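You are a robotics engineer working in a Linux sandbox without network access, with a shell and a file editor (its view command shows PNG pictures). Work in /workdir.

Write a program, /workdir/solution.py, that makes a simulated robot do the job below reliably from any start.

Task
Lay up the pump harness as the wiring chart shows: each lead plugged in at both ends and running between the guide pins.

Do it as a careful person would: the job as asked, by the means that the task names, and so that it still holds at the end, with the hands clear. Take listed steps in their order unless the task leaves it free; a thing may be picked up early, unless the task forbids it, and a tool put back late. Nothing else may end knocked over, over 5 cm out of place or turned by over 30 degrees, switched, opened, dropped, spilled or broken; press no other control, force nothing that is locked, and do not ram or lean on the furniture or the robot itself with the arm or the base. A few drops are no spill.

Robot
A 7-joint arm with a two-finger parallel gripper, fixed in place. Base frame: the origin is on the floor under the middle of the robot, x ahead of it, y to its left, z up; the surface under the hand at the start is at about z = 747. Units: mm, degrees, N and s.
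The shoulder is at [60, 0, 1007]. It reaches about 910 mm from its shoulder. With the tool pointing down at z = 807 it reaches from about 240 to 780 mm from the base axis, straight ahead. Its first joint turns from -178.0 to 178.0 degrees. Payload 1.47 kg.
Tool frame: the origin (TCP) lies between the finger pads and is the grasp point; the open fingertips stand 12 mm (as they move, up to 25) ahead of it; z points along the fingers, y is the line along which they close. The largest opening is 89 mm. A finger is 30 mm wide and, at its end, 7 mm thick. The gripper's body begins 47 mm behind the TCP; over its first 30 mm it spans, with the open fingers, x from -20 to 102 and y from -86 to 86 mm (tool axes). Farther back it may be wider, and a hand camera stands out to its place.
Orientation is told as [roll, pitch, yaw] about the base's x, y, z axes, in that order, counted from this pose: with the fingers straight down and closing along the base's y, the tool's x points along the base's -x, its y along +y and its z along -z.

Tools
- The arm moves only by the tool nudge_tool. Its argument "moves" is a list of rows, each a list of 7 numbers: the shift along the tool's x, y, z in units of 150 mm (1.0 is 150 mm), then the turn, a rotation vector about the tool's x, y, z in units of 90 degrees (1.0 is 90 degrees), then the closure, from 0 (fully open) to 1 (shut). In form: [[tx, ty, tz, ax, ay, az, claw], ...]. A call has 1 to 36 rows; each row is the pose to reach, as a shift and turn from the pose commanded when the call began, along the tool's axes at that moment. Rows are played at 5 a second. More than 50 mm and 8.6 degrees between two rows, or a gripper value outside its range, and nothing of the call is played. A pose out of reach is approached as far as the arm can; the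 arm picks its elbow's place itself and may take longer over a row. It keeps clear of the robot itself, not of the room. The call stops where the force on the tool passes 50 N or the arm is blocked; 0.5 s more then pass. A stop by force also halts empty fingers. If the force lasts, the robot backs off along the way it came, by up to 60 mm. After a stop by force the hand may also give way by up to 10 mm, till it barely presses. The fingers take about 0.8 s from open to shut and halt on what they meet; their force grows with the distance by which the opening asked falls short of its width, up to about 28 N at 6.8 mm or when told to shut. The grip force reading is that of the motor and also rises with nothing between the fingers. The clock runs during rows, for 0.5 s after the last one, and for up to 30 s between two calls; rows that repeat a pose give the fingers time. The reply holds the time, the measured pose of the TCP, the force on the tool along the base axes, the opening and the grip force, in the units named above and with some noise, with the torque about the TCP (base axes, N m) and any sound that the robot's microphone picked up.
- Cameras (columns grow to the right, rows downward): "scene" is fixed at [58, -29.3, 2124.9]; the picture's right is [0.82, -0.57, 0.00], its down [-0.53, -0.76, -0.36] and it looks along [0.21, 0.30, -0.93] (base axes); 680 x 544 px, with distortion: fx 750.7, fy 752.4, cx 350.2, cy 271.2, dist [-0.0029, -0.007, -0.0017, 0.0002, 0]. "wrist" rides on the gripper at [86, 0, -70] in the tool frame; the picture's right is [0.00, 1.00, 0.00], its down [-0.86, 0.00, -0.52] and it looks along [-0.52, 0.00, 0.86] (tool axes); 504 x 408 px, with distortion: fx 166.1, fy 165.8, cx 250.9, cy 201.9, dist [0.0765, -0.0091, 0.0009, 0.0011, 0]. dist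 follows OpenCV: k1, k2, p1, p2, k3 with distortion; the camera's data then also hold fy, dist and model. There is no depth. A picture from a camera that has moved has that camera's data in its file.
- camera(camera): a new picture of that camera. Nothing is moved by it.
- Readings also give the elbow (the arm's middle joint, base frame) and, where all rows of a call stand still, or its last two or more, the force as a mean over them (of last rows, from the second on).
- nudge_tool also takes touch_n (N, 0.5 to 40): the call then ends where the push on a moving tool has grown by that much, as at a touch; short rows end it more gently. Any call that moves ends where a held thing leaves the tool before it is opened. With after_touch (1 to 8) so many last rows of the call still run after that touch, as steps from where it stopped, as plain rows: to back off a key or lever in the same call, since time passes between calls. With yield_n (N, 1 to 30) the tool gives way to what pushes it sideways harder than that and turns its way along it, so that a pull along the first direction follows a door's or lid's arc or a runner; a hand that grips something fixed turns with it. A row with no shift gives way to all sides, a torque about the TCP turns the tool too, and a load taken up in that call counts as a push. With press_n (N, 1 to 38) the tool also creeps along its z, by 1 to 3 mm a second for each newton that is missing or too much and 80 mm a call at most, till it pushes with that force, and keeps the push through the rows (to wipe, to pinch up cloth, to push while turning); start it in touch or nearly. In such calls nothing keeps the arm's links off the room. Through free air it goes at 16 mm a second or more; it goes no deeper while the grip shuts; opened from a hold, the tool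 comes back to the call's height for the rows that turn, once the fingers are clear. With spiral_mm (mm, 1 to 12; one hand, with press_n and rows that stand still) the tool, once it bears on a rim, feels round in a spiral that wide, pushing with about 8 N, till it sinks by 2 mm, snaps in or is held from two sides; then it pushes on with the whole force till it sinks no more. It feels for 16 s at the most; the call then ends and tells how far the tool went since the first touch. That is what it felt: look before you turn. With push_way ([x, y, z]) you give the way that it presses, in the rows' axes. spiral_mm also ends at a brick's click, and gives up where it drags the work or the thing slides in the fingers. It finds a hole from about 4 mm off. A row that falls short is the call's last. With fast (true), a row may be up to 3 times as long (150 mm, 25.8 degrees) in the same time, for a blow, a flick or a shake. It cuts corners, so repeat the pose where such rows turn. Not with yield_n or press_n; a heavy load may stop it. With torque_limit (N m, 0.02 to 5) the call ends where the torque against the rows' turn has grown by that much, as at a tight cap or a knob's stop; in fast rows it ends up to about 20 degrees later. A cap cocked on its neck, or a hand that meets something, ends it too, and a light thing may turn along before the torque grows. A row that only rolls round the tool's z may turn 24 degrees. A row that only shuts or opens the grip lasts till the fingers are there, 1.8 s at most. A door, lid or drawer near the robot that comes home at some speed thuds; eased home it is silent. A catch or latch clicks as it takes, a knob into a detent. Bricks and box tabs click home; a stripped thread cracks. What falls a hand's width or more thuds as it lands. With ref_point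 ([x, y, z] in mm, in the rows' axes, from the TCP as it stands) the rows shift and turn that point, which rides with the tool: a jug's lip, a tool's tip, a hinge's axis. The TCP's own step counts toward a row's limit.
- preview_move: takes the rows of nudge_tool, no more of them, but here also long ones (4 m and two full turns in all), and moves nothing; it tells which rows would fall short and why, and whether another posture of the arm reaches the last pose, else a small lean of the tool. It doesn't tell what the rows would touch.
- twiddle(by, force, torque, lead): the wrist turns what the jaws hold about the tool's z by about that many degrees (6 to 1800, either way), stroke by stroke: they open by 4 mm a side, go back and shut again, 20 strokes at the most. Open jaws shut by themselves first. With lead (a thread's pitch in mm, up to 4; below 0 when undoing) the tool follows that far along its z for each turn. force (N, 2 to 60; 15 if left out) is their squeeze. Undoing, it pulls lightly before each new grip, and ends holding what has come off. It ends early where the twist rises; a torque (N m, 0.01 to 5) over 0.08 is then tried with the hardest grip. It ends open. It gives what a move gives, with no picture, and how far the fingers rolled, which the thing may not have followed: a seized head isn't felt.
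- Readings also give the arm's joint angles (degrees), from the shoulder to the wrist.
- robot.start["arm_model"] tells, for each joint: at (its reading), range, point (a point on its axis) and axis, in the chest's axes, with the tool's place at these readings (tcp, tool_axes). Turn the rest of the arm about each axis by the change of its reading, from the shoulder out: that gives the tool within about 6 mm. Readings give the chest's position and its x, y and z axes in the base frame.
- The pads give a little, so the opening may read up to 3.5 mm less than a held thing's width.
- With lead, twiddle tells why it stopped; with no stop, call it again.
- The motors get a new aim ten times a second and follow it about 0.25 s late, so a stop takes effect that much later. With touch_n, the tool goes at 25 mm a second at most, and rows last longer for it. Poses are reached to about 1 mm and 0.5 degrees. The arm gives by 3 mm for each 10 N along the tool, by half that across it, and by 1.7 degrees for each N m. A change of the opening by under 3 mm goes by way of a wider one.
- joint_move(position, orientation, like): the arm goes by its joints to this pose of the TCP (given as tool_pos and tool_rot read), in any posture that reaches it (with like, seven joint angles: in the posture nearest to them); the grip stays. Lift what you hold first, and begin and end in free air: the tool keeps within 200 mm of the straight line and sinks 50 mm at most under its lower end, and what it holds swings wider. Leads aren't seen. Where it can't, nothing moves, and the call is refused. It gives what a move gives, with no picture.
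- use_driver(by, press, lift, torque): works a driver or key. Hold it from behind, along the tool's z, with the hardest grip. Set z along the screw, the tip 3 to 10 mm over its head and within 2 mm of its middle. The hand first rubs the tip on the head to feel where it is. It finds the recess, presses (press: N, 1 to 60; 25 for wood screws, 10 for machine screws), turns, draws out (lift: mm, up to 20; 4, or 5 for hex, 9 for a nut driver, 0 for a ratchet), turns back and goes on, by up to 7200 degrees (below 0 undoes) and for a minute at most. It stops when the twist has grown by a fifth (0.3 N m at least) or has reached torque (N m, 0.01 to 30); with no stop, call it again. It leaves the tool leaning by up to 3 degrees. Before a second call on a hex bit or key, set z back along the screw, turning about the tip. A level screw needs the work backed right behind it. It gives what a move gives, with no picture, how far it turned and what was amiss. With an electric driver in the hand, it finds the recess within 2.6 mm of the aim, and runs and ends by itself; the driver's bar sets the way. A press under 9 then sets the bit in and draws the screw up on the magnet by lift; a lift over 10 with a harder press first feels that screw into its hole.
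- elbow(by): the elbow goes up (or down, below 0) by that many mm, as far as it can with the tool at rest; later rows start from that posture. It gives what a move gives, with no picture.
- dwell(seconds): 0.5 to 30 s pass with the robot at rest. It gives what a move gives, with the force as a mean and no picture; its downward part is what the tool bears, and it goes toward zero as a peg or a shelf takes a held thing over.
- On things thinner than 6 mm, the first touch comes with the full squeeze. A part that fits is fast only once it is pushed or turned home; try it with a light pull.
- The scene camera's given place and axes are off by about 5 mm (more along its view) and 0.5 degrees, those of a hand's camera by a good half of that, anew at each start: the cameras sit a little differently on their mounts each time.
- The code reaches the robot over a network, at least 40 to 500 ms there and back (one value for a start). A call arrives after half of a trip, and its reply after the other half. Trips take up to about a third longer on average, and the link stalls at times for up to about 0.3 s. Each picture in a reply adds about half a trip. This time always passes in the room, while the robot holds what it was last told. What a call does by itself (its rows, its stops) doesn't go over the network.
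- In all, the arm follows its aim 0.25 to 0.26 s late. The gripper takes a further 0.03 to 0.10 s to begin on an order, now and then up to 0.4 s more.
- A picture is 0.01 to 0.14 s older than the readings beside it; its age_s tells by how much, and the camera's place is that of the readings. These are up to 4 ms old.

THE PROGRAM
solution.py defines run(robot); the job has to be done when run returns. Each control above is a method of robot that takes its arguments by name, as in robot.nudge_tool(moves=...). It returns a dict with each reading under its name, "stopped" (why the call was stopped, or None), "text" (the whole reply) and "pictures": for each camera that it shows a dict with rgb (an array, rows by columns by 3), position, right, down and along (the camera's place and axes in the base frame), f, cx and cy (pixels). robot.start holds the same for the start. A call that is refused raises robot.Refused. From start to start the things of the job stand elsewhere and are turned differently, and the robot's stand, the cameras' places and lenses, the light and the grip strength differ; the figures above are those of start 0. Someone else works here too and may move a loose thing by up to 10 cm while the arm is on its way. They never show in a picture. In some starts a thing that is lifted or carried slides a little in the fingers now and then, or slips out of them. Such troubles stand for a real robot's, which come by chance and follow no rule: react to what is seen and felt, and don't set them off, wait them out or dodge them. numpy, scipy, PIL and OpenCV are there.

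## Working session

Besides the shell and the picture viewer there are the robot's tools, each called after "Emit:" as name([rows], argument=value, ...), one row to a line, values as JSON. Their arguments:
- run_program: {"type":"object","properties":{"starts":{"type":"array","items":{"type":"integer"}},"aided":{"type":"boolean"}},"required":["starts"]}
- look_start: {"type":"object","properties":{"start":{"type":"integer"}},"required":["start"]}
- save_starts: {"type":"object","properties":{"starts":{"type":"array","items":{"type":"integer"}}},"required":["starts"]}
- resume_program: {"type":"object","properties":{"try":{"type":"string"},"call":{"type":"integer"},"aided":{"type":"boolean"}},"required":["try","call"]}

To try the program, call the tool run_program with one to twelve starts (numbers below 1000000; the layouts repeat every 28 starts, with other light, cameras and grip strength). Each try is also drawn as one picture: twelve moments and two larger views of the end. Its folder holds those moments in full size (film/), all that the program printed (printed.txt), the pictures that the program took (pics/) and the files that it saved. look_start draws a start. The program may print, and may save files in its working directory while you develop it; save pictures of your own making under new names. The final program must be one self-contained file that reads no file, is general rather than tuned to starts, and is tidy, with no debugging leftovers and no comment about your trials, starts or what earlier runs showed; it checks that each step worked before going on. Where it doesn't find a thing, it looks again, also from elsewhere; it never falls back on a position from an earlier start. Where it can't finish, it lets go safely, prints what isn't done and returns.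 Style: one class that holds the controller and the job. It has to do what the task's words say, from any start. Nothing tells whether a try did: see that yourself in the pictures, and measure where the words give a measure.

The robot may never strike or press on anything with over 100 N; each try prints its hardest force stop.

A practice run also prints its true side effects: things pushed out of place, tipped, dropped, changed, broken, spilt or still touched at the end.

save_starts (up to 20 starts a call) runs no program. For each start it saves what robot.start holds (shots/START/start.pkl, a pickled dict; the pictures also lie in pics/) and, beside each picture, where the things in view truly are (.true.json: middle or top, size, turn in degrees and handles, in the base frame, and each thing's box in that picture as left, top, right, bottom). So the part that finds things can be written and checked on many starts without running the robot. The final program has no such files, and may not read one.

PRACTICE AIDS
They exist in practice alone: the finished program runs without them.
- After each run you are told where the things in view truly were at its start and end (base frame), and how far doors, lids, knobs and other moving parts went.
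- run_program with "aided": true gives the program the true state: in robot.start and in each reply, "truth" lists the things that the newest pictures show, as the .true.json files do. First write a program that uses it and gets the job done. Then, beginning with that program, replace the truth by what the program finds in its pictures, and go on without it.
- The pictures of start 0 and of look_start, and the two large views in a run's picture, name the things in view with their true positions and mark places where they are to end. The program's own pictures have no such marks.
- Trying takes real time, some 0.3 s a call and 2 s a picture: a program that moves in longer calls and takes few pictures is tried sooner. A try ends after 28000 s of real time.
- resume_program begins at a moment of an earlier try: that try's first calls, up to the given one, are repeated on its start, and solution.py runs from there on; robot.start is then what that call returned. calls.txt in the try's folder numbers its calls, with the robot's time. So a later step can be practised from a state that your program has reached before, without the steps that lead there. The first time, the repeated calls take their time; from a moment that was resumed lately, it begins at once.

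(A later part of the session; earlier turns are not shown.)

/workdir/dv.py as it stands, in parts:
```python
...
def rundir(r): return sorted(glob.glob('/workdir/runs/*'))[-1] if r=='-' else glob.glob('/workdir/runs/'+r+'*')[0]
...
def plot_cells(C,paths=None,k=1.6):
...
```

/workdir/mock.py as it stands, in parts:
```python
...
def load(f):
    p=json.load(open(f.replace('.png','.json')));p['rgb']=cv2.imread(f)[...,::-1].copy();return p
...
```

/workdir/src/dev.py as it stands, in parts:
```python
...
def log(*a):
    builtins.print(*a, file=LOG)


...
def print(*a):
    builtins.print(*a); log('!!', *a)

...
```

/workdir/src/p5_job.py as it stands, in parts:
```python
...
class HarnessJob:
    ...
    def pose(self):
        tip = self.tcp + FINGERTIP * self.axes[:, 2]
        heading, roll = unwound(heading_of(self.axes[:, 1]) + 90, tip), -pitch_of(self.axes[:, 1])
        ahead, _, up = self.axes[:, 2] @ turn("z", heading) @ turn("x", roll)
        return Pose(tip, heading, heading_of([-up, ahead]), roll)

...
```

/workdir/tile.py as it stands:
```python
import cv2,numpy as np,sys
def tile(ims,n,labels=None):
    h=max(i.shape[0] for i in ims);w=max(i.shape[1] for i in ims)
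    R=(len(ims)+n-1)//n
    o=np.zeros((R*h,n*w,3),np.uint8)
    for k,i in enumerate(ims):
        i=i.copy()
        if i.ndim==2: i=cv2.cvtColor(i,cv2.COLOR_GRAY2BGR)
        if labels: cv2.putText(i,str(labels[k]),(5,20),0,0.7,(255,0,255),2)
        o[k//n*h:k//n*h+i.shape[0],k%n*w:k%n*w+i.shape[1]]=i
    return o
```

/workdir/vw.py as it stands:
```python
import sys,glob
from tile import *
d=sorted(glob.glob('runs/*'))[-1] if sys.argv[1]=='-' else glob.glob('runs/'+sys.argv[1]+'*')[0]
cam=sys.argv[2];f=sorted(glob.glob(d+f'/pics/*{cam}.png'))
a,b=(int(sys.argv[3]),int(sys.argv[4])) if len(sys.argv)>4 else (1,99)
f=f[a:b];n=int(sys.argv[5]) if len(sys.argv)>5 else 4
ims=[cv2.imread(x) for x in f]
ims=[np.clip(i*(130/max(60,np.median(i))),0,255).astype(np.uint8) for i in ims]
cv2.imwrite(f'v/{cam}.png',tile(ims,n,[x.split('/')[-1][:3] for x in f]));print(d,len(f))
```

View /workdir/v/a.png

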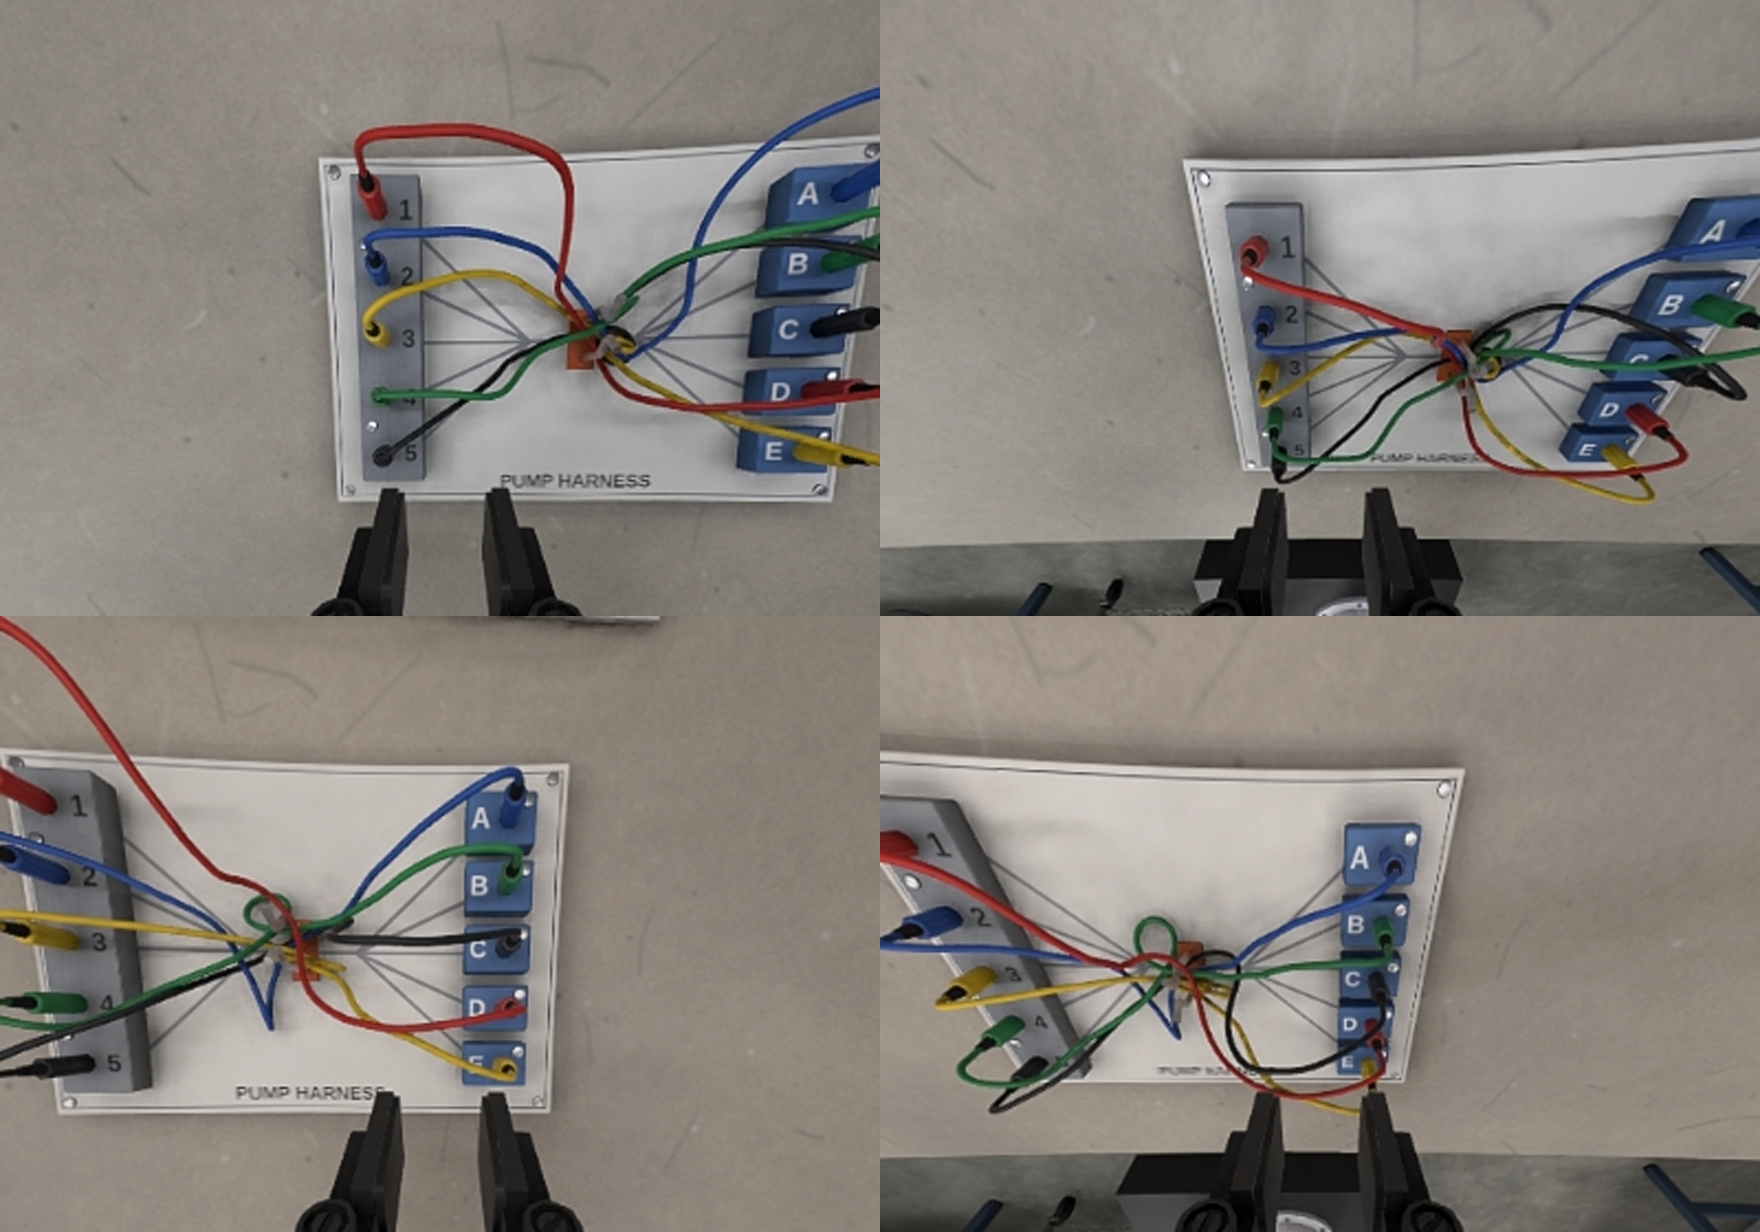

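```bash
cd /workdir && cat > lg.sh <<'E'
#!/bin/bash
# lg.sh run pattern before after max
d=$(ls -d runs/${1}* | tail -1)
sed 's/;elbow: \[[^]]*\]//; s/; the commanded pose[^[]*/ /; s/the force on the tool changed by as much as was asked/TOUCH/; s/;mean force[^;]*//; s/out of reach, approached as far as the arm can/OOR/; s/\.[0-9]\([],]\)/\1/g; s/, / /g; s/nudge //' $d/log.txt | grep -v '\. pic' | grep -E -B${3:-0} -A${4:-0} -m${5:-99} "$2" | cut -c1-${W:-230}
E
chmod +x lg.sh; ./lg.sh 019_start18 '^!!' 5 4 1; echo; ./lg.sh 019_start1 'LEAD black' 0 28 1 | tail -14
```

```text
  . 39 90s 7  P: [-1 594 931];F: [0 0 0];op: 25.5 [153 86 -108 92 82 97 13]
PLUG green fit 0.99 at [ -6. 466. -27.] h -25 p -5 ERR along -1.1 side 1.2 z 0.3 head 3 tilt 90
PLUG green fit 0.98 at [-27. 427. -27.] h -27 p -5 ERR along -0.8 side 1.3 z 0.3 head 1 tilt 90
  . 41 92s elbow 0  P: [-1 594 931];F: [0 0 -0];op: 25.5;OOR: row 1 [154 81 -104 92 78 92 14]
  . 42 94s 10  P: [4 607 948];F: [-0 0 -0];op: 25.5;OOR: row 3 (row 3: the arm would meet the robot's body; short by 14.0 mm and 6.0 degrees) [140 98 -126 86 101 116 18]
!! green: the arm was stopped (out of reach)
  . 44 97s 2  P: [4 607 948];F: [0 -0 0];op: 25.5 [140 98 -126 86 101 116 18]
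  . 45 98s 2  P: [4 607 948];F: [0 0 -0];op: 25.5 [140 98 -126 86 101 116 18]
  . 46 101s 14  P: [147 406 1045];F: [0 -0 0];op: 25.5;OOR: row 8 (row 8: the arm would meet the robot's body; short by 7.0 mm and 0.0 degrees) [138 91 -136 112 73 129 -23]
!! the arm was stopped (out of reach)
```

```bash
cd /workdir && for r in 019_start4 019_start9 019_start1; do grep PLUG runs/$r/log.txt | grep -v "tilt None" | cut -c6-110 | head -14; done; grep -h "OOR\|out of reach" runs/019_start1/log.txt | grep -o "row [0-9]*: [a-z' A-Z0-9]*;" | cut -d: -f2 | sort | uniq -c
```

```text
black fit 0.64 at [-174.  231.  -28.] h 12 p 15 ERR along -0.3 side 0.2 z -0.3 head 5 tilt 90
black fit 0.64 at [-169.  187.  -28.] h 14 p 12 ERR along -0.4 side -0.0 z -0.4 head 7 tilt 90
black fit 0.97 at [-173.  231.  -28.] h 6 p 0 ERR along -0.1 side -0.0 z -0.0 head -1 tilt 90
black fit 0.99 at [-173.  231.  -27.] h 10 p 11 ERR along 0.1 side -0.1 z -0.0 head 3 tilt 90
black fit 0.62 at [-175.  166.  -28.] h -14 p -4 ERR along 0.1 side -1.6 z -1.3 head -3 tilt 86
black fit 0.91 at [-175.  168.  -27.] h -7 p 0 ERR along -0.8 side 0.0 z -1.0 head 4 tilt 86
black fit 0.96 at [-174.  167.  -25.] h -7 p 12 ERR along 0.5 side 0.0 z 1.6 head 4 tilt 86
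blue fit 0.96 at [ -88. -256.  -27.] h 23 p -2 ERR along -0.2 side -0.0 z 0.9 head -0 tilt 90
blue fit 0.95 at [-106. -215.  -27.] h 22 p -1 ERR along 0.7 side 0.3 z 0.7 head -1 tilt 90
blue fit 0.96 at [ -90. -256.  -28.] h 24 p 0 ERR along -1.5 side 0.3 z -0.0 head 1 tilt 90
blue fit 0.99 at [ -89. -256.  -27.] h 20 p 8 ERR along -1.0 side 0.3 z 0.4 head -3 tilt 90
blue fit 0.96 at [-112. -197.  -26.] h 15 p 2 ERR along 0.2 side 0.6 z 0.0 head 0 tilt 86
blue fit 0.90 at [-113. -198.  -28.] h 15 p 0 ERR along -0.7 side 0.3 z -1.0 head 0 tilt 86
blue fit 0.96 at [-113. -197.  -27.] h 12 p 11 ERR along -0.4 side 0.2 z -0.5 head -3 tilt 86
black fit 0.86 at [-121.  215.  -27.] h -8 p -3 ERR along -0.7 side -0.5 z 0.3 head -1 tilt 90
black fit 0.85 at [-115.  258.  -27.] h -8 p -6 ERR along 0.2 side -0.8 z 0.6 head -1 tilt 90
black fit 0.94 at [-115.  258.  -28.] h -7 p 0 ERR along -0.5 side -0.9 z -0.2 head -0 tilt 90
black fit 0.97 at [-115.  259.  -27.] h -6 p 9 ERR along -0.4 side -0.8 z 0.3 head 1 tilt 90
black fit 0.85 at [-133.  202.  -26.] h -80 p -7 ERR along 0.6 side -1.2 z -0.8 head -14 tilt 81
black fit 0.89 at [-132.  204.  -27.] h -72 p 0 ERR along -0.5 side 0.3 z -2.2 head -6 tilt 81
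black fit 0.96 at [-132.  203.  -26.] h -78 p 15 ERR along -0.1 side -0.2 z -0.5 head -12 tilt 81
blue fit 0.62 at [-171. -222.  -28.] h -17 p 8 ERR along -0.9 side 0.3 z -0.6 head -6 tilt 90
blue fit 0.60 at [-180. -265.  -28.] h -15 p 9 ERR along -1.7 side -0.0 z -1.1 head -4 tilt 90
blue fit 0.96 at [-180. -266.  -27.] h -12 p 0 ERR along -1.4 side -0.4 z -0.2 head -1 tilt 90
blue fit 0.99 at [-179. -266.  -28.] h -14 p 8 ERR along -1.3 side -0.1 z -0.5 head -3 tilt 90
blue fit 0.63 at [-174. -194.  -28.] h 21 p -5 ERR along -1.1 side 1.4 z -0.7 head 5 tilt 90
blue fit 0.96 at [-174. -195.  -27.] h 17 p 0 ERR along -1.3 side 0.6 z -0.2 head 1 tilt 90
blue fit 0.98 at [-174. -194.  -28.] h 15 p 9 ERR along -1.3 side 0.7 z -0.2 head -1 tilt 90
black fit 0.59 at [-154.  177.  -29.] h -28 p -3 ERR along -1.3 side -1.0 z -0.7 head -0 tilt 90
black fit 0.58 at [-133.  216.  -28.] h -29 p -3 ERR along -0.2 side -0.7 z -0.3 head -1 tilt 90
black fit 0.93 at [-133.  217.  -28.] h -27 p 0 ERR along -0.5 side 0.4 z 0.4 head 1 tilt 90
black fit 0.96 at [-132.  217.  -27.] h -27 p 6 ERR along -0.3 side 0.3 z 1.2 head 1 tilt 90
black fit 0.85 at [-80. 241. -25.] h -10 p -4 ERR along -3.4 side 0.3 z 1.7 head -0 tilt 91
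black fit 0.75 at [-125.  206.  -27.] h 18 p 13 ERR along 0.1 side 0.4 z 0.5 head 4 tilt 90
black fit 0.97 at [-78. 240. -28.] h -8 p 0 ERR along -2.0 side -0.3 z -0.6 head 2 tilt 91
black fit 0.97 at [-78. 240. -27.] h -7 p 5 ERR along -1.9 side -0.2 z -0.6 head 3 tilt 91
black fit 0.92 at [-47. 192. -25.] h 3 p -3 ERR along -0.2 side 0.5 z 2.5 head -1 tilt 90
black fit 0.81 at [-111.  210.  -28.] h -0 p 3 ERR along -0.5 side -0.1 z 0.2 head 2 tilt 90
black fit 0.96 at [-111.  210.  -28.] h -2 p 0 ERR along -0.3 side 0.1 z 0.4 head 0 tilt 90
black fit 0.98 at [-110.  211.  -27.] h -0 p 6 ERR along -0.1 side 0.4 z 1.3 head 2 tilt 90
black fit 0.88 at [-45. 246. -28.] h 38 p -1 ERR along -0.3 side 0.0 z 0.3 head 1 tilt 90
black fit 0.80 at [-105.  252.  -27.] h -10 p 0 ERR along -0.8 side 0.1 z 0.5 head 1 tilt 90
     41  the arm is stretched;
      1  the arm would meet the robot's body;
```

```bash
cd /workdir && W=190 ./lg.sh 019_start18 '^  \. (3|1[0-9]|2[0-9]|3[0-9]) ' | sed 's/F: [^;]*;//' | tail -17; echo; W=260 ./lg.sh 019_start1 '^!!' 14 0 1 | sed 's/op: //'; python3 - <<'E'
import pickle
s=pickle.load(open('shots/1/start.pkl','rb'));print(s['arm_model']['range'],s['arm_model']['at']);import numpy as np;print(np.round(s['arm_model']['point']).tolist())
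E
```

```text
  . 20 47s elbow 0  P: [490 222 818];op: 25.5;OOR: row 1 [167 -43 -162 103 48 81 -143]
  . 21 51s 15  P: [475 272 849];op: 25.5 [157 -33 -129 110 4 59 -112]
--
  . 23 54s elbow 0  P: [475 272 849];op: 25.5;OOR: row 1 [172 -26 -146 110 16 61 -121]
  . 24 59s 21  P: [424 169 929];op: 25.5 [140 34 -122 142 44 55 -55]
  . 26 61s elbow 0  P: [424 169 929];op: 25.5;OOR: row 1 [156 25 -136 144 32 48 -45]
  . 27 64s 7  P: [522 71 936];op: 25.5 [140 6 -135 130 16 46 -50]
--
  . 29 67s elbow 0  P: [522 71 936];op: 25.5;OOR: row 1 [140 6 -135 130 16 46 -50]
  . 30 74s 20  P: [98 494 931];op: 25.5 [152 102 -120 117 89 111 -7]
  . 32 76s elbow 0  P: [98 494 931];op: 25.5;OOR: row 1 [162 79 -107 118 73 88 -4]
  . 33 79s 7  P: [0 596 933];op: 25.5 [153 84 -107 92 81 95 14]
--
  . 35 82s elbow 0  P: [0 595 933];op: 25.5;OOR: row 1 [153 83 -106 92 79 94 14]
  . 36 85s 7  P: [99 496 931];op: 25.5 [161 83 -109 118 76 91 -5]
  . 38 87s elbow 0  P: [99 497 931];op: 25.5;OOR: row 1 [162 81 -108 118 74 89 -4]
  . 39 90s 7  P: [-1 594 931];op: 25.5 [153 86 -108 92 82 97 13]

  . 29 67s elbow 0  P: [522 71 936];F: [-0 -0 -0];25.5;OOR: row 1 [140 6 -135 130 16 46 -50]
  . 30 74s 20  P: [98 494 931];F: [0 -0 -0];25.5 [152 102 -120 117 89 111 -7]
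  . 32 76s elbow 0  P: [98 494 931];F: [0 1 -0];25.5;OOR: row 1 [162 79 -107 118 73 88 -4]
  . 33 79s 7  P: [0 596 933];F: [0 0 0];25.5 [153 84 -107 92 81 95 14]
OVER Counter({('red' 'black'): 27}) {'red': np.float64(2.1393531656704767) 'blue': np.float64(2.217488252678783) 'yellow': np.float64(3.0870854287500156) 'green': np.float64(1.4902938897108884) 'black': np.float64(3.687412496991147)}
LEAD green
  . 35 82s elbow 0  P: [0 595 933];F: [0 0 -0];25.5;OOR: row 1 [153 83 -106 92 79 94 14]
  . 36 85s 7  P: [99 496 931];F: [0 -0 -0];25.5 [161 83 -109 118 76 91 -5]
  . 38 87s elbow 0  P: [99 497 931];F: [-0 0 -0];25.5;OOR: row 1 [162 81 -108 118 74 89 -4]
  . 39 90s 7  P: [-1 594 931];F: [0 0 0];25.5 [153 86 -108 92 82 97 13]
PLUG green fit 0.99 at [ -6. 466. -27.] h -25 p -5 ERR along -1.1 side 1.2 z 0.3 head 3 tilt 90
PLUG green fit 0.98 at [-27. 427. -27.] h -27 p -5 ERR along -0.8 side 1.3 z 0.3 head 1 tilt 90
  . 41 92s elbow 0  P: [-1 594 931];F: [0 0 -0];25.5;OOR: row 1 [154 81 -104 92 78 92 14]
  . 42 94s 10  P: [4 607 948];F: [-0 0 -0];25.5;OOR: row 3 (row 3: the arm would meet the robot's body; short by 14.0 mm and 6.0 degrees) [140 98 -126 86 101 116 18]
!! green: the arm was stopped (out of reach)
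[[-175.0, 175.0], [-116.0, 118.0], [-175.0, 175.0], [-3.0, 181.0], [-175.0, 175.0], [-95.0, 178.0], [-175.0, 175.0]] [55.04, -26.94, -14.76, 117.9, -6.63, 88.29, -137.97]
[[60.0, 0.0, 0.0], [60.0, 0.0, 0.0], [-16.0, -109.0, 261.0], [21.0, -79.0, 284.0], [283.0, 145.0, 351.0], [283.0, 145.0, 351.0], [339.0, 196.0, 254.0]]
```

```bash
cd /workdir && sed -i 's#d=$(ls -d runs/${1}\* | tail -1)#d=$(ls -d runs/${1}* | head -1)#' lg.sh && W=250 ./lg.sh 019_start1 '^!!' 15 0 1 | sed 's/op: //'; W=200 ./lg.sh 019_start1 'stretched' 0 0 40 | sed 's/op: //; s/F: [^;]*;//; s/the arm is stretched//' | awk 'NR%5==0'
```

```text
PLUG black fit 0.58 at [-133.  216.  -28.] h -29 p -3 ERR along -0.2 side -0.7 z -0.3 head -1 tilt 90
  . 31 70s 12  P: [55 599 862];F: [-0 0 0];25.8 [70 35 23 88 -4 62 74]
  . 33 72s 4  P: [100 537 850];F: [-0 0 0];25.8 [62 25 23 106 -1 55 68]
PLUG black fit 0.93 at [-133.  217.  -28.] h -27 p 0 ERR along -0.5 side 0.4 z 0.4 head 1 tilt 90
PLUG black fit 0.96 at [-132.  217.  -27.] h -27 p 6 ERR along -0.3 side 0.3 z 1.2 head 1 tilt 90
  . 35 74s 2  P: [100 537 850];F: [0 0 0];18.2 [62 25 23 105 -1 55 68]
  . 36 76s 3  P: [99 539 815];F: [0 -0 0];18.2 [63 29 23 106 -2 51 66]
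  . 37 78s 10 {'touch_n': 5.0} P: [96 541 768];F: [0 0 -0];18.2 [64 34 21 106 -4 46 67]
  . 38 80s 2  P: [96 541 769];F: [0 0 0];12.1 [64 34 22 106 -4 46 66]
  . 39 82s 6  P: [96 540 869];F: [0 0 0];12.1 [62 24 24 104 0 58 66]
  . 40 88s 26  P: [136 551 850];F: [-0 0 -0];12.1 [104 88 -3 20 -57 129 123]
  . 41 90s 15 {'touch_n': 5.0} P: [138 548 821];F: [-0 -0 -0];12.1;OOR: row 7 (row 7: the arm is stretched; short by 6.0 mm and 0.0 degrees) [108 89 -20 24 -40 123 124]
  . 43 93s 5  P: [138 549 836];F: [-0 0 0];12.1 [108 90 -24 21 -38 125 121]
  . 44 94s 12 {'touch_n': 5.0} P: [138 548 823];F: [-0 0 -0];12.1;OOR: row 4 (row 4: the arm is stretched; short by 6.0 mm and 0.0 degrees) [108 91 -27 21 -34 124 122]
  . 46 97s 5  P: [138 548 834];F: [0 0 -1];12.1 [109 91 -32 20 -30 124 119]
!! black: the plug did not snap into socket 5
  . 66 143s 15 {'touch_n': 5.0} P: [138 548 822];13.2;OOR: row 7 (row 7: ; short by 6.0 mm and 0.0 degrees) [114 93 -56 26 -8 119 116]
--
  . 121 252s 12 {'touch_n': 5.0} P: [139 547 820];12.0;OOR: row 4 (row 4: ; short by 5.0 mm and 0.0 degrees) [111 95 -54 19 -10 122 116]
--
  . 184 377s 12 {'touch_n': 5.0} P: [138 548 829];12.6;OOR: row 2 (row 2: ; short by 5.0 mm and 0.0 degrees) [111 92 -42 22 -20 122 118]
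--
  . 322 647s 9  P: [152 576 837];17.9;OOR: row 2 (row 2: ; short by 11.0 mm and 0.0 degrees) [107 90 -25 21 -40 119 118]
--
  . 415 821s 21  P: [27 687 948];26.5;OOR: row 15 (row 15: ; short by 6.0 mm and 6.0 degrees) [88 63 24 24 -21 96 -19]
--
  . 578 1109s 17  P: [89 690 946];3.7;OOR: row 7 (row 7: ; short by 22.0 mm and 4.0 degrees) [86 60 6 28 -4 93 30]
--
  . 664 1272s 22  P: [428 590 947];26.2;OOR: row 17 (row 17: ; short by 9.0 mm and 3.0 degrees) [59 62 -5 25 4 94 98]
--
  . 861 1661s 22  P: [433 589 947];26.1;OOR: row 17 (row 17: ; short by 8.0 mm and 2.0 degrees) [58 64 1 21 -2 95 98]
```

```bash
cd /workdir && cat > pp.py <<'E'
from dv import *
import sys
d=rundir(sys.argv[1]);pk=sorted(glob.glob(d+'/paths*.pkl'))
ims=[];L=[]
for i in map(int,sys.argv[2:]):
    b,fix,paths,pic=pickle.load(open(pk[i],'rb'))
    im=plot_cells({},paths,1.1);ims.append(np.hstack([im[95:395,60:445],im[60:250,566:951].copy() if 0 else np.vstack([im[80:235,566:951],im[340:485,566:951]])]));L.append(str(i))
cv2.imwrite('v/b.png',tile(ims,2,L))
E
sed -i "s/def rundir(r): .*/def rundir(r): return sorted(glob.glob('\/workdir\/runs\/*'))[-1] if r=='-' else sorted(glob.glob('\/workdir\/runs\/'+r+'*'))[0]/" dv.py; sed -i "s/else glob.glob('runs\/'+sys.argv\[1\]+'\*')\[0\]/else sorted(glob.glob('runs\/'+sys.argv[1]+'*'))[0]/" vw.py; python3 pp.py 019_start4 2 3 4 8 10 12
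```

```text
(no output)
```

View /workdir/v/b.png

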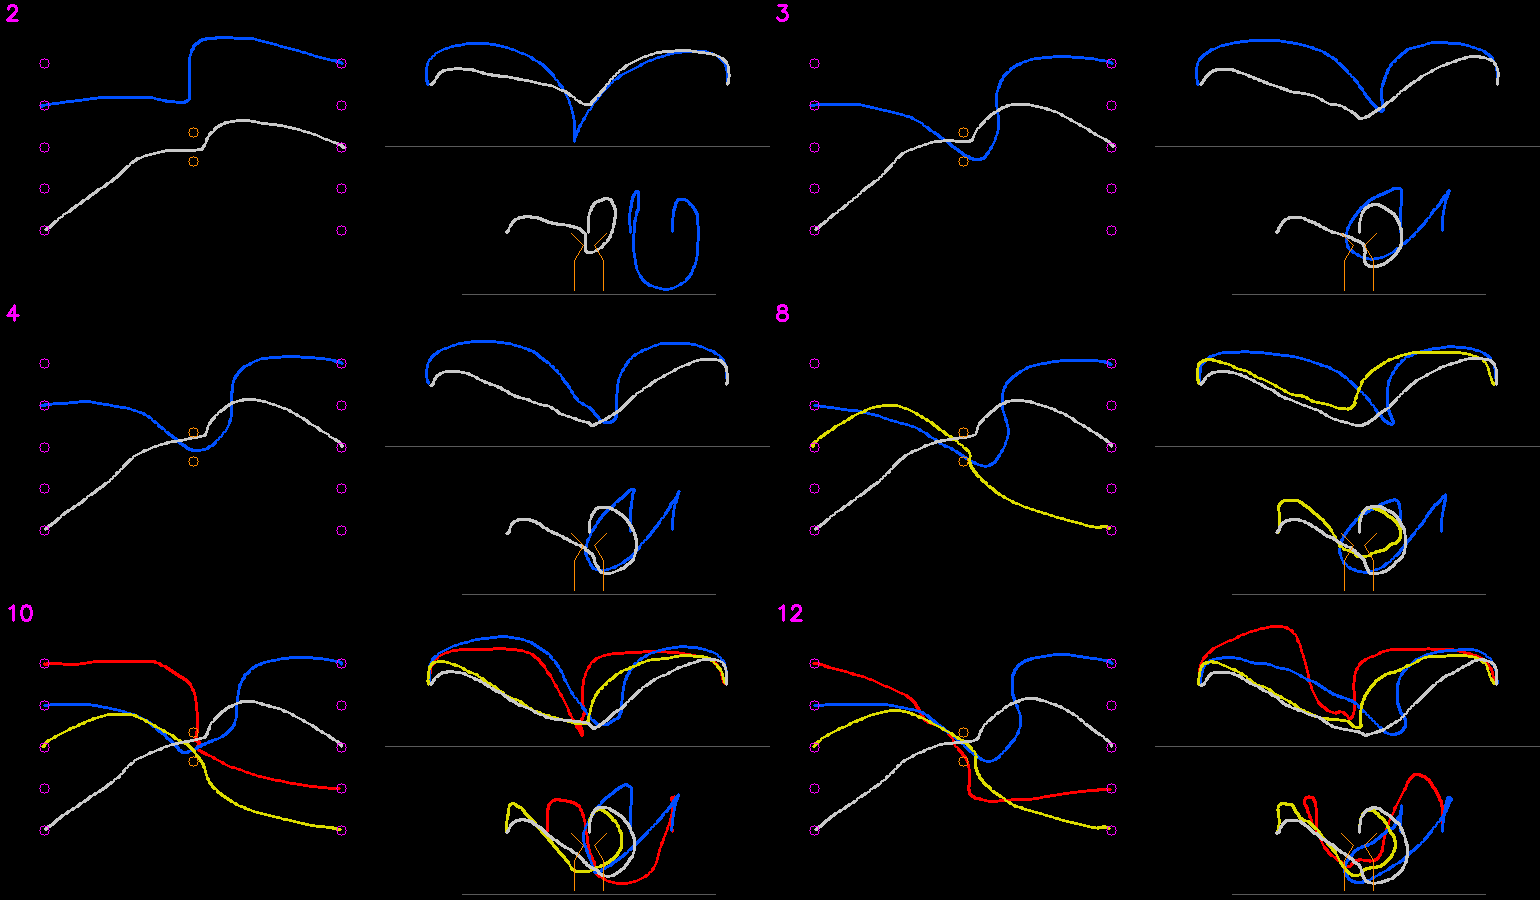

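```bash
cd /workdir && ls && wc -l src/* && cat src/p1_base.py src/p2_board.py
```

```text
__pycache__
bd.sh
cs.py
dv.py
e1.py
e2.py
e3.py
e4.py
e5.py
e6.py
e7.py
kin.py
lg.sh
lib0.py
lib1.py
m1.py
mk.sh
mock.py
pics
pp.py
pr.sh
runs
shots
solution.py
src
src_v1
start0
t1.py
t10.py
t2.py
t3.py
t4.py
t5.py
t6.py
t7.py
t8.py
t9.py
tile.py
v
vw.py
zoom.py
   54 src/dev.py
  158 src/p1_base.py
   96 src/p2_board.py
  101 src/p3_plug.py
  112 src/p4_cable.py
  517 src/p5_job.py
 1038 total
"""Lay up the pump harness: plug in five leads and lay each between the guide pins.

Lengths are in mm, angles in degrees.  Board coordinates have their origin at the
guide, level with the tops of the sockets: u runs toward sockets 1 and A, v toward
the numbered strip, w upward.
"""
from collections import Counter, namedtuple
from types import SimpleNamespace

import cv2
import numpy as np
from scipy import ndimage, optimize, sparse
from scipy.sparse.csgraph import dijkstra
from scipy.spatial import cKDTree
from scipy.spatial.transform import Rotation

# The wiring chart: colour of the lead, and its two sockets.
WIRING = {"red": "1D", "blue": "2A", "yellow": "3E", "green": "4B", "black": "5C"}

SOCKETS = {name: np.array([76.0 - 38 * i, v, 0.0])
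           for names, v in (("12345", 135), ("ABCDE", -135)) for i, name in enumerate(names)}
SOCKET_Z = 773.0           # first guess at the height of the sockets; it is measured later
TABLE_W, BOARD_W, PLATE_W, NECK_W, PIN_TOP_W = -33.5, -21.5, -17.5, 23.5, 35.5
SEATED_W, BOOT_TOP_W = 12.0, 35.0          # the middle and the top of a plug that is fully home
LEAD_LENGTH = 450.0
HUES = {"red": -1, "orange": -42, "yellow": -84, "green": -150, "blue": 125}

UP = np.array([0.0, 0.0, 1.0])
CAMERA = np.array([86.0, 0.0, -70.0])      # the hand camera, in the tool frame
TOOL_DOWN = np.diag([-1.0, 1.0, -1.0])     # the tool's axes at roll, pitch and yaw of zero
FINGERTIP = 25.0                           # how far the nearly shut fingertips lead the TCP


# ---------------------------------------------------------------- geometry

def unit(vector):
    return np.asarray(vector, float) / np.linalg.norm(vector)


def wrap(angle):
    return (angle + 180) % 360 - 180


def ramp(value, low, high):
    """0 at `low`, 1 at `high`, linear in between."""
    return np.clip((value - low) / (high - low), 0, 1)


def along(heading, pitch=0.0):
    """Unit vector with this heading, rising by `pitch`."""
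    h, p = np.radians(heading), np.radians(pitch)
    return np.stack(np.broadcast_arrays(np.cos(h) * np.cos(p), np.sin(h) * np.cos(p), np.sin(p)), -1)


def heading_of(vector):
    return float(np.degrees(np.arctan2(vector[1], vector[0])))


def pitch_of(vector):
    return float(np.degrees(np.arctan2(vector[2], np.hypot(vector[0], vector[1]))))


def turn(axis, angle):
    return Rotation.from_euler(axis, angle, degrees=True).as_matrix()


def to_base(board, points):
    return np.asarray(points, float) @ turn("z", board.yaw).T + board.origin


def to_board(board, points):
    return (np.asarray(points, float) - board.origin) @ turn("z", board.yaw)


def ground(points):
    """The height of what is built or lies under these board points: table, board or socket row."""
    u, v = abs(points[..., 0]), abs(points[..., 1])
    return np.where((u < 96) & (v > 108) & (v < 155), 0.0, np.where((u < 116) & (v < 176), BOARD_W, TABLE_W))


def grid(*axes):
    return np.stack(np.meshgrid(*axes, indexing="ij"), -1)


# ---------------------------------------------------------------- pictures

def make_view(picture, opening=None):
    """A picture with its camera and colour maps; `opening` masks the fingers in a hand picture."""
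    left, _, right = np.linalg.svd(np.array([picture["right"], picture["down"], picture["along"]], float))
    view = SimpleNamespace(origin=np.array(picture["position"], float), axes=left @ right,
                           focal=np.array([picture["f"], picture.get("fy", picture["f"])], float),
                           centre=np.array([picture["cx"], picture["cy"]], float),
                           dist=np.array(picture.get("dist", np.zeros(5)), float))
    rgb = np.asarray(picture["rgb"], np.float32)
    view.clear = np.ones(rgb.shape[:2], np.float32)
    if opening is not None:
        edge = np.array([(.11, .05), (.17, .18), (.21, .38), (.29, .48), (.55, .66), (.82, .74), (9, .78), (9, 9)])
        edge[:, 0] += opening * np.array([.0047, .0048, .0054, .0066, .008, .009, 0, 0])
        outline = np.vstack([edge, edge[::-1] * [-1, 1]]) * view.focal + view.centre
        cv2.fillPoly(view.clear, [np.round(outline).astype(np.int32)], 0)

    logs = np.log(rgb + 8)
    maps = np.dstack([logs[..., 0] - logs[..., 1], logs[..., 2] - logs[..., 1], logs.mean(-1)])
    usable = maps[view.clear > 0]
    maps -= np.median(usable[usable[:, 2] >= np.median(usable[:, 2])], axis=0)
    view.light = maps[..., 2].copy()
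    view.strength = np.hypot(maps[..., 0], maps[..., 1])
    hue = np.degrees(np.arctan2(maps[..., 1], maps[..., 0]))
    view.colour = {name: ramp(view.strength, .18, .5) * ramp(abs(wrap(hue - centre)), width + 14, width) * view.clear
                   for (name, centre), width in zip(HUES.items(), (16, 12, 16, 24, 24))}
    around = cv2.morphologyEx(cv2.GaussianBlur(view.light, (0, 0), 1), cv2.MORPH_CLOSE, np.ones((31, 31), np.uint8))
    darkness = -np.maximum(view.light, view.light - around)
    neutral = ramp(view.strength, .42, .26) * view.clear
    view.dark = ramp(darkness, .45, 1.0) * view.clear
    view.colour["black"] = view.dark * neutral

    # A black plug's glossy faces are no darker than its shadow, but the shadow keeps the table's warm tint.
    coolness = np.clip(128 + 200 * cv2.GaussianBlur(maps[..., 1] - maps[..., 0], (0, 0), .7), 0, 255).astype(np.uint8)
    coolness = np.clip((coolness - cv2.medianBlur(coolness, 51).astype(np.float32)) / 200, -.05, .18)
    view.plastic = {**view.colour, "black": ramp(darkness + 6 * coolness, .9, 1.5) * ramp(darkness, .2, .4) * neutral}
    return view


def corrected(view, fix):
    """The view with its camera turned (fix[:3]) and shifted (fix[3:]) in its own axes."""
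    axes = Rotation.from_rotvec(fix[:3], degrees=True).as_matrix() @ view.axes
    return SimpleNamespace(**{**vars(view), "axes": axes, "origin": view.origin + fix[3:] @ view.axes})


def project(view, points):
    """Pixels of base-frame points; far outside the picture for points that it cannot show."""
    local = (np.asarray(points, float) - view.origin) @ view.axes.T
    depth = np.maximum(local[..., 2], 1e-3)
    x, y = local[..., 0] / depth, local[..., 1] / depth
    r = x * x + y * y
    k1, k2, p1, p2, k3 = view.dist
    gain = 1 + r * (k1 + r * (k2 + r * k3))
    flat = np.stack([x * gain + 2 * p1 * x * y + p2 * (r + 2 * x * x),
                     y * gain + 2 * p2 * x * y + p1 * (r + 2 * y * y)], -1)
    return np.where((r < 4.5)[..., None], flat * view.focal + view.centre, -1000.0)


def on_plane(view, pixels, z):
    """The points at height z that these pixels show."""
    matrix = np.array([[view.focal[0], 0, view.centre[0]], [0, view.focal[1], view.centre[1]], [0, 0, 1]])
    flat = cv2.undistortPoints(np.asarray(pixels, float).reshape(-1, 1, 2), matrix, view.dist).reshape(-1, 2)
    rays = np.c_[flat, np.ones(len(flat))] @ view.axes
    return view.origin + rays * ((z - view.origin[2]) / np.minimum(rays[:, 2], -1e-3))[:, None]


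def sample(image, pixels, outside=0.0):
    """Interpolated values of a one-channel map at pixels of any shape."""
    flat = pixels.reshape(-1, 2).astype(np.float32)
    padded = np.vstack([flat, np.zeros((-len(flat) % 1024, 2), np.float32)]).reshape(-1, 1024, 2)
    values = cv2.remap(np.asarray(image, np.float32), padded, None, cv2.INTER_LINEAR, borderValue=outside)
    return values.ravel()[:len(flat)].reshape(pixels.shape[:-1])


# ---------------------------------------------------------------- the board

def spot_board(view):
    """The board's rough pose, from its orange guide plate, blue blocks and grey strip: (score, board)."""
    orange = cv2.GaussianBlur(view.colour["orange"], (0, 0), 1.5)
    count, labels = cv2.connectedComponents((orange > .15).astype(np.uint8))
    if count < 2:
        return 0.0, None
    index = np.arange(1, count)
    largest = index[np.argsort(-ndimage.sum(orange, labels, index))[:25]]
    centres = np.array(ndimage.center_of_mass(orange, labels, largest))[:, ::-1]
    rows = np.array([76.0, 38, 0, -38, -76])
    blocks = grid(np.r_[rows - 9, rows + 9], [-146.0, -128], [0.0]).reshape(-1, 3)
    strip = grid(np.r_[rows - 10, rows + 10], [131.0, 145], [0.0]).reshape(-1, 3)
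    white = grid([-85.0, -50, 50, 85], [-45.0, -20, 20, 45], [BOARD_W]).reshape(-1, 3)
    beyond = np.array([[106.0, -132, 0], [-106, -132, 0], [106, 132, 0], [-106, 132, 0]])
    yaws = np.arange(-180, 180, 1.5)
    turns = turn("z", yaws[:, None])
    best = (0.0, None)
    for centre in on_plane(view, centres, SOCKET_Z + PLATE_W):
        if not 200 < np.hypot(*centre[:2]) < 900:
            continue
        origin = np.r_[centre[:2], SOCKET_Z]
        at_blocks, at_strip, at_white, at_beyond = (project(view, origin + np.einsum("nij,kj->nki", turns, points))
                                                    for points in (blocks, strip, white, beyond))
        level = np.median(sample(view.light, at_white, -2), axis=1)[:, None]
        grey = ramp(level - sample(view.light, at_strip, 2), .15, .35) * (sample(view.strength, at_strip) < .35)
        score = (sample(view.colour["blue"], at_blocks).mean(1) * (.2 + .8 * grey.mean(1))
                 * (1 - .3 * sample(view.colour["blue"], at_beyond).mean(1)) * ramp(level[:, 0], -.7, -.3))
        score = ndimage.uniform_filter1d(score, 3, mode="wrap")
        if score.max() > best[0]:
            best = (float(score.max()), SimpleNamespace(origin=origin, yaw=float(yaws[score.argmax()])))
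    return best


def spot_holes(view, board):
    """Pixels of the socket holes that the view shows clearly, by socket name."""
    step, radius = .5, 30
    offsets = np.arange(-radius, radius + 1) * step
    patch = grid(offsets, offsets, [0.0])[:, :, 0]
    distance = np.linalg.norm(patch[radius - 12:radius + 13, radius - 12:radius + 13], axis=-1)
    disc, ring = distance < 2.8, (distance > 4.3) & (distance < 6)
    kernel = (ring / ring.sum() - disc / disc.sum()).astype(np.float32)
    response = {}
    for name, socket in SOCKETS.items():
        pixels = project(view, to_base(board, socket + patch))
        if sample(view.clear, pixels).min() > .5:
            response[name] = cv2.filter2D(np.exp(sample(view.light, pixels)), -1, kernel)
            response[name] /= np.median(np.exp(sample(view.light, pixels)))
    if len(response) < 4:
        return {}

    def cell(name, du, dv, spin):
        shift = (turn("z", spin) @ SOCKETS[name] - SOCKETS[name])[:2]
        return [np.clip(np.round((d + s) / step).astype(int) + radius, 5, 2 * radius - 5) for d, s in zip((du, dv), shift)]

    du, dv = np.meshgrid(np.arange(-9, 9.1, .5), np.arange(-9, 9.1, .5), indexing="ij")
    spins = np.arange(-3, 3.1, .25)
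    total = np.array([sum(np.clip(r[tuple(cell(name, du, dv, spin))], 0, .5) for name, r in response.items())
                      for spin in spins])
    k, i, j = np.unravel_index(total.argmax(), total.shape)
    holes = {}
    for name, r in response.items():
        a, b = cell(name, du[i, j], dv[i, j], spins[k])
        window = r[a - 5:a + 6, b - 5:b + 6]
        if window[2:-2, 2:-2].max() >= max(window.max(), .16):
            centre = np.array(ndimage.center_of_mass(np.maximum(window - .7 * window.max(), 0)))
            offset = (centre + [a - 5 - radius, b - 5 - radius]) * step
            holes[name] = project(view, to_base(board, SOCKETS[name] + np.r_[offset, 0]))
    return holes


def fit_board(views, board):
    """Fit the board's pose and the hand camera's mounting to the holes: (board, fix, holes used)."""
    def unpack(x):
        return SimpleNamespace(origin=x[:3], yaw=float(x[3])), x[4:]

    def misses(x):
        pose, fix = unpack(x)
        return np.vstack([project(corrected(view, fix), to_base(pose, [SOCKETS[name] for name in holes]))
                          - list(holes.values()) for view, holes in seen])

    def residuals(x):
        return np.r_[misses(x).ravel() / .4, x[4:7] / .5, x[7:] / 4]

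    x = np.r_[board.origin, board.yaw, np.zeros(6)]
    for loss in ("soft_l1", "soft_l1", "cauchy"):
        pose, fix = unpack(x)
        seen = [(view, spot_holes(corrected(view, fix), pose)) for view in views]
        seen = [(view, holes) for view, holes in seen if holes]
        if not seen:
            return board, np.zeros(6), 0
        x = optimize.least_squares(residuals, x, loss=loss, f_scale=1.5, x_scale="jac").x
    return *unpack(x), int((np.linalg.norm(misses(x), axis=1) < 1).sum())
```

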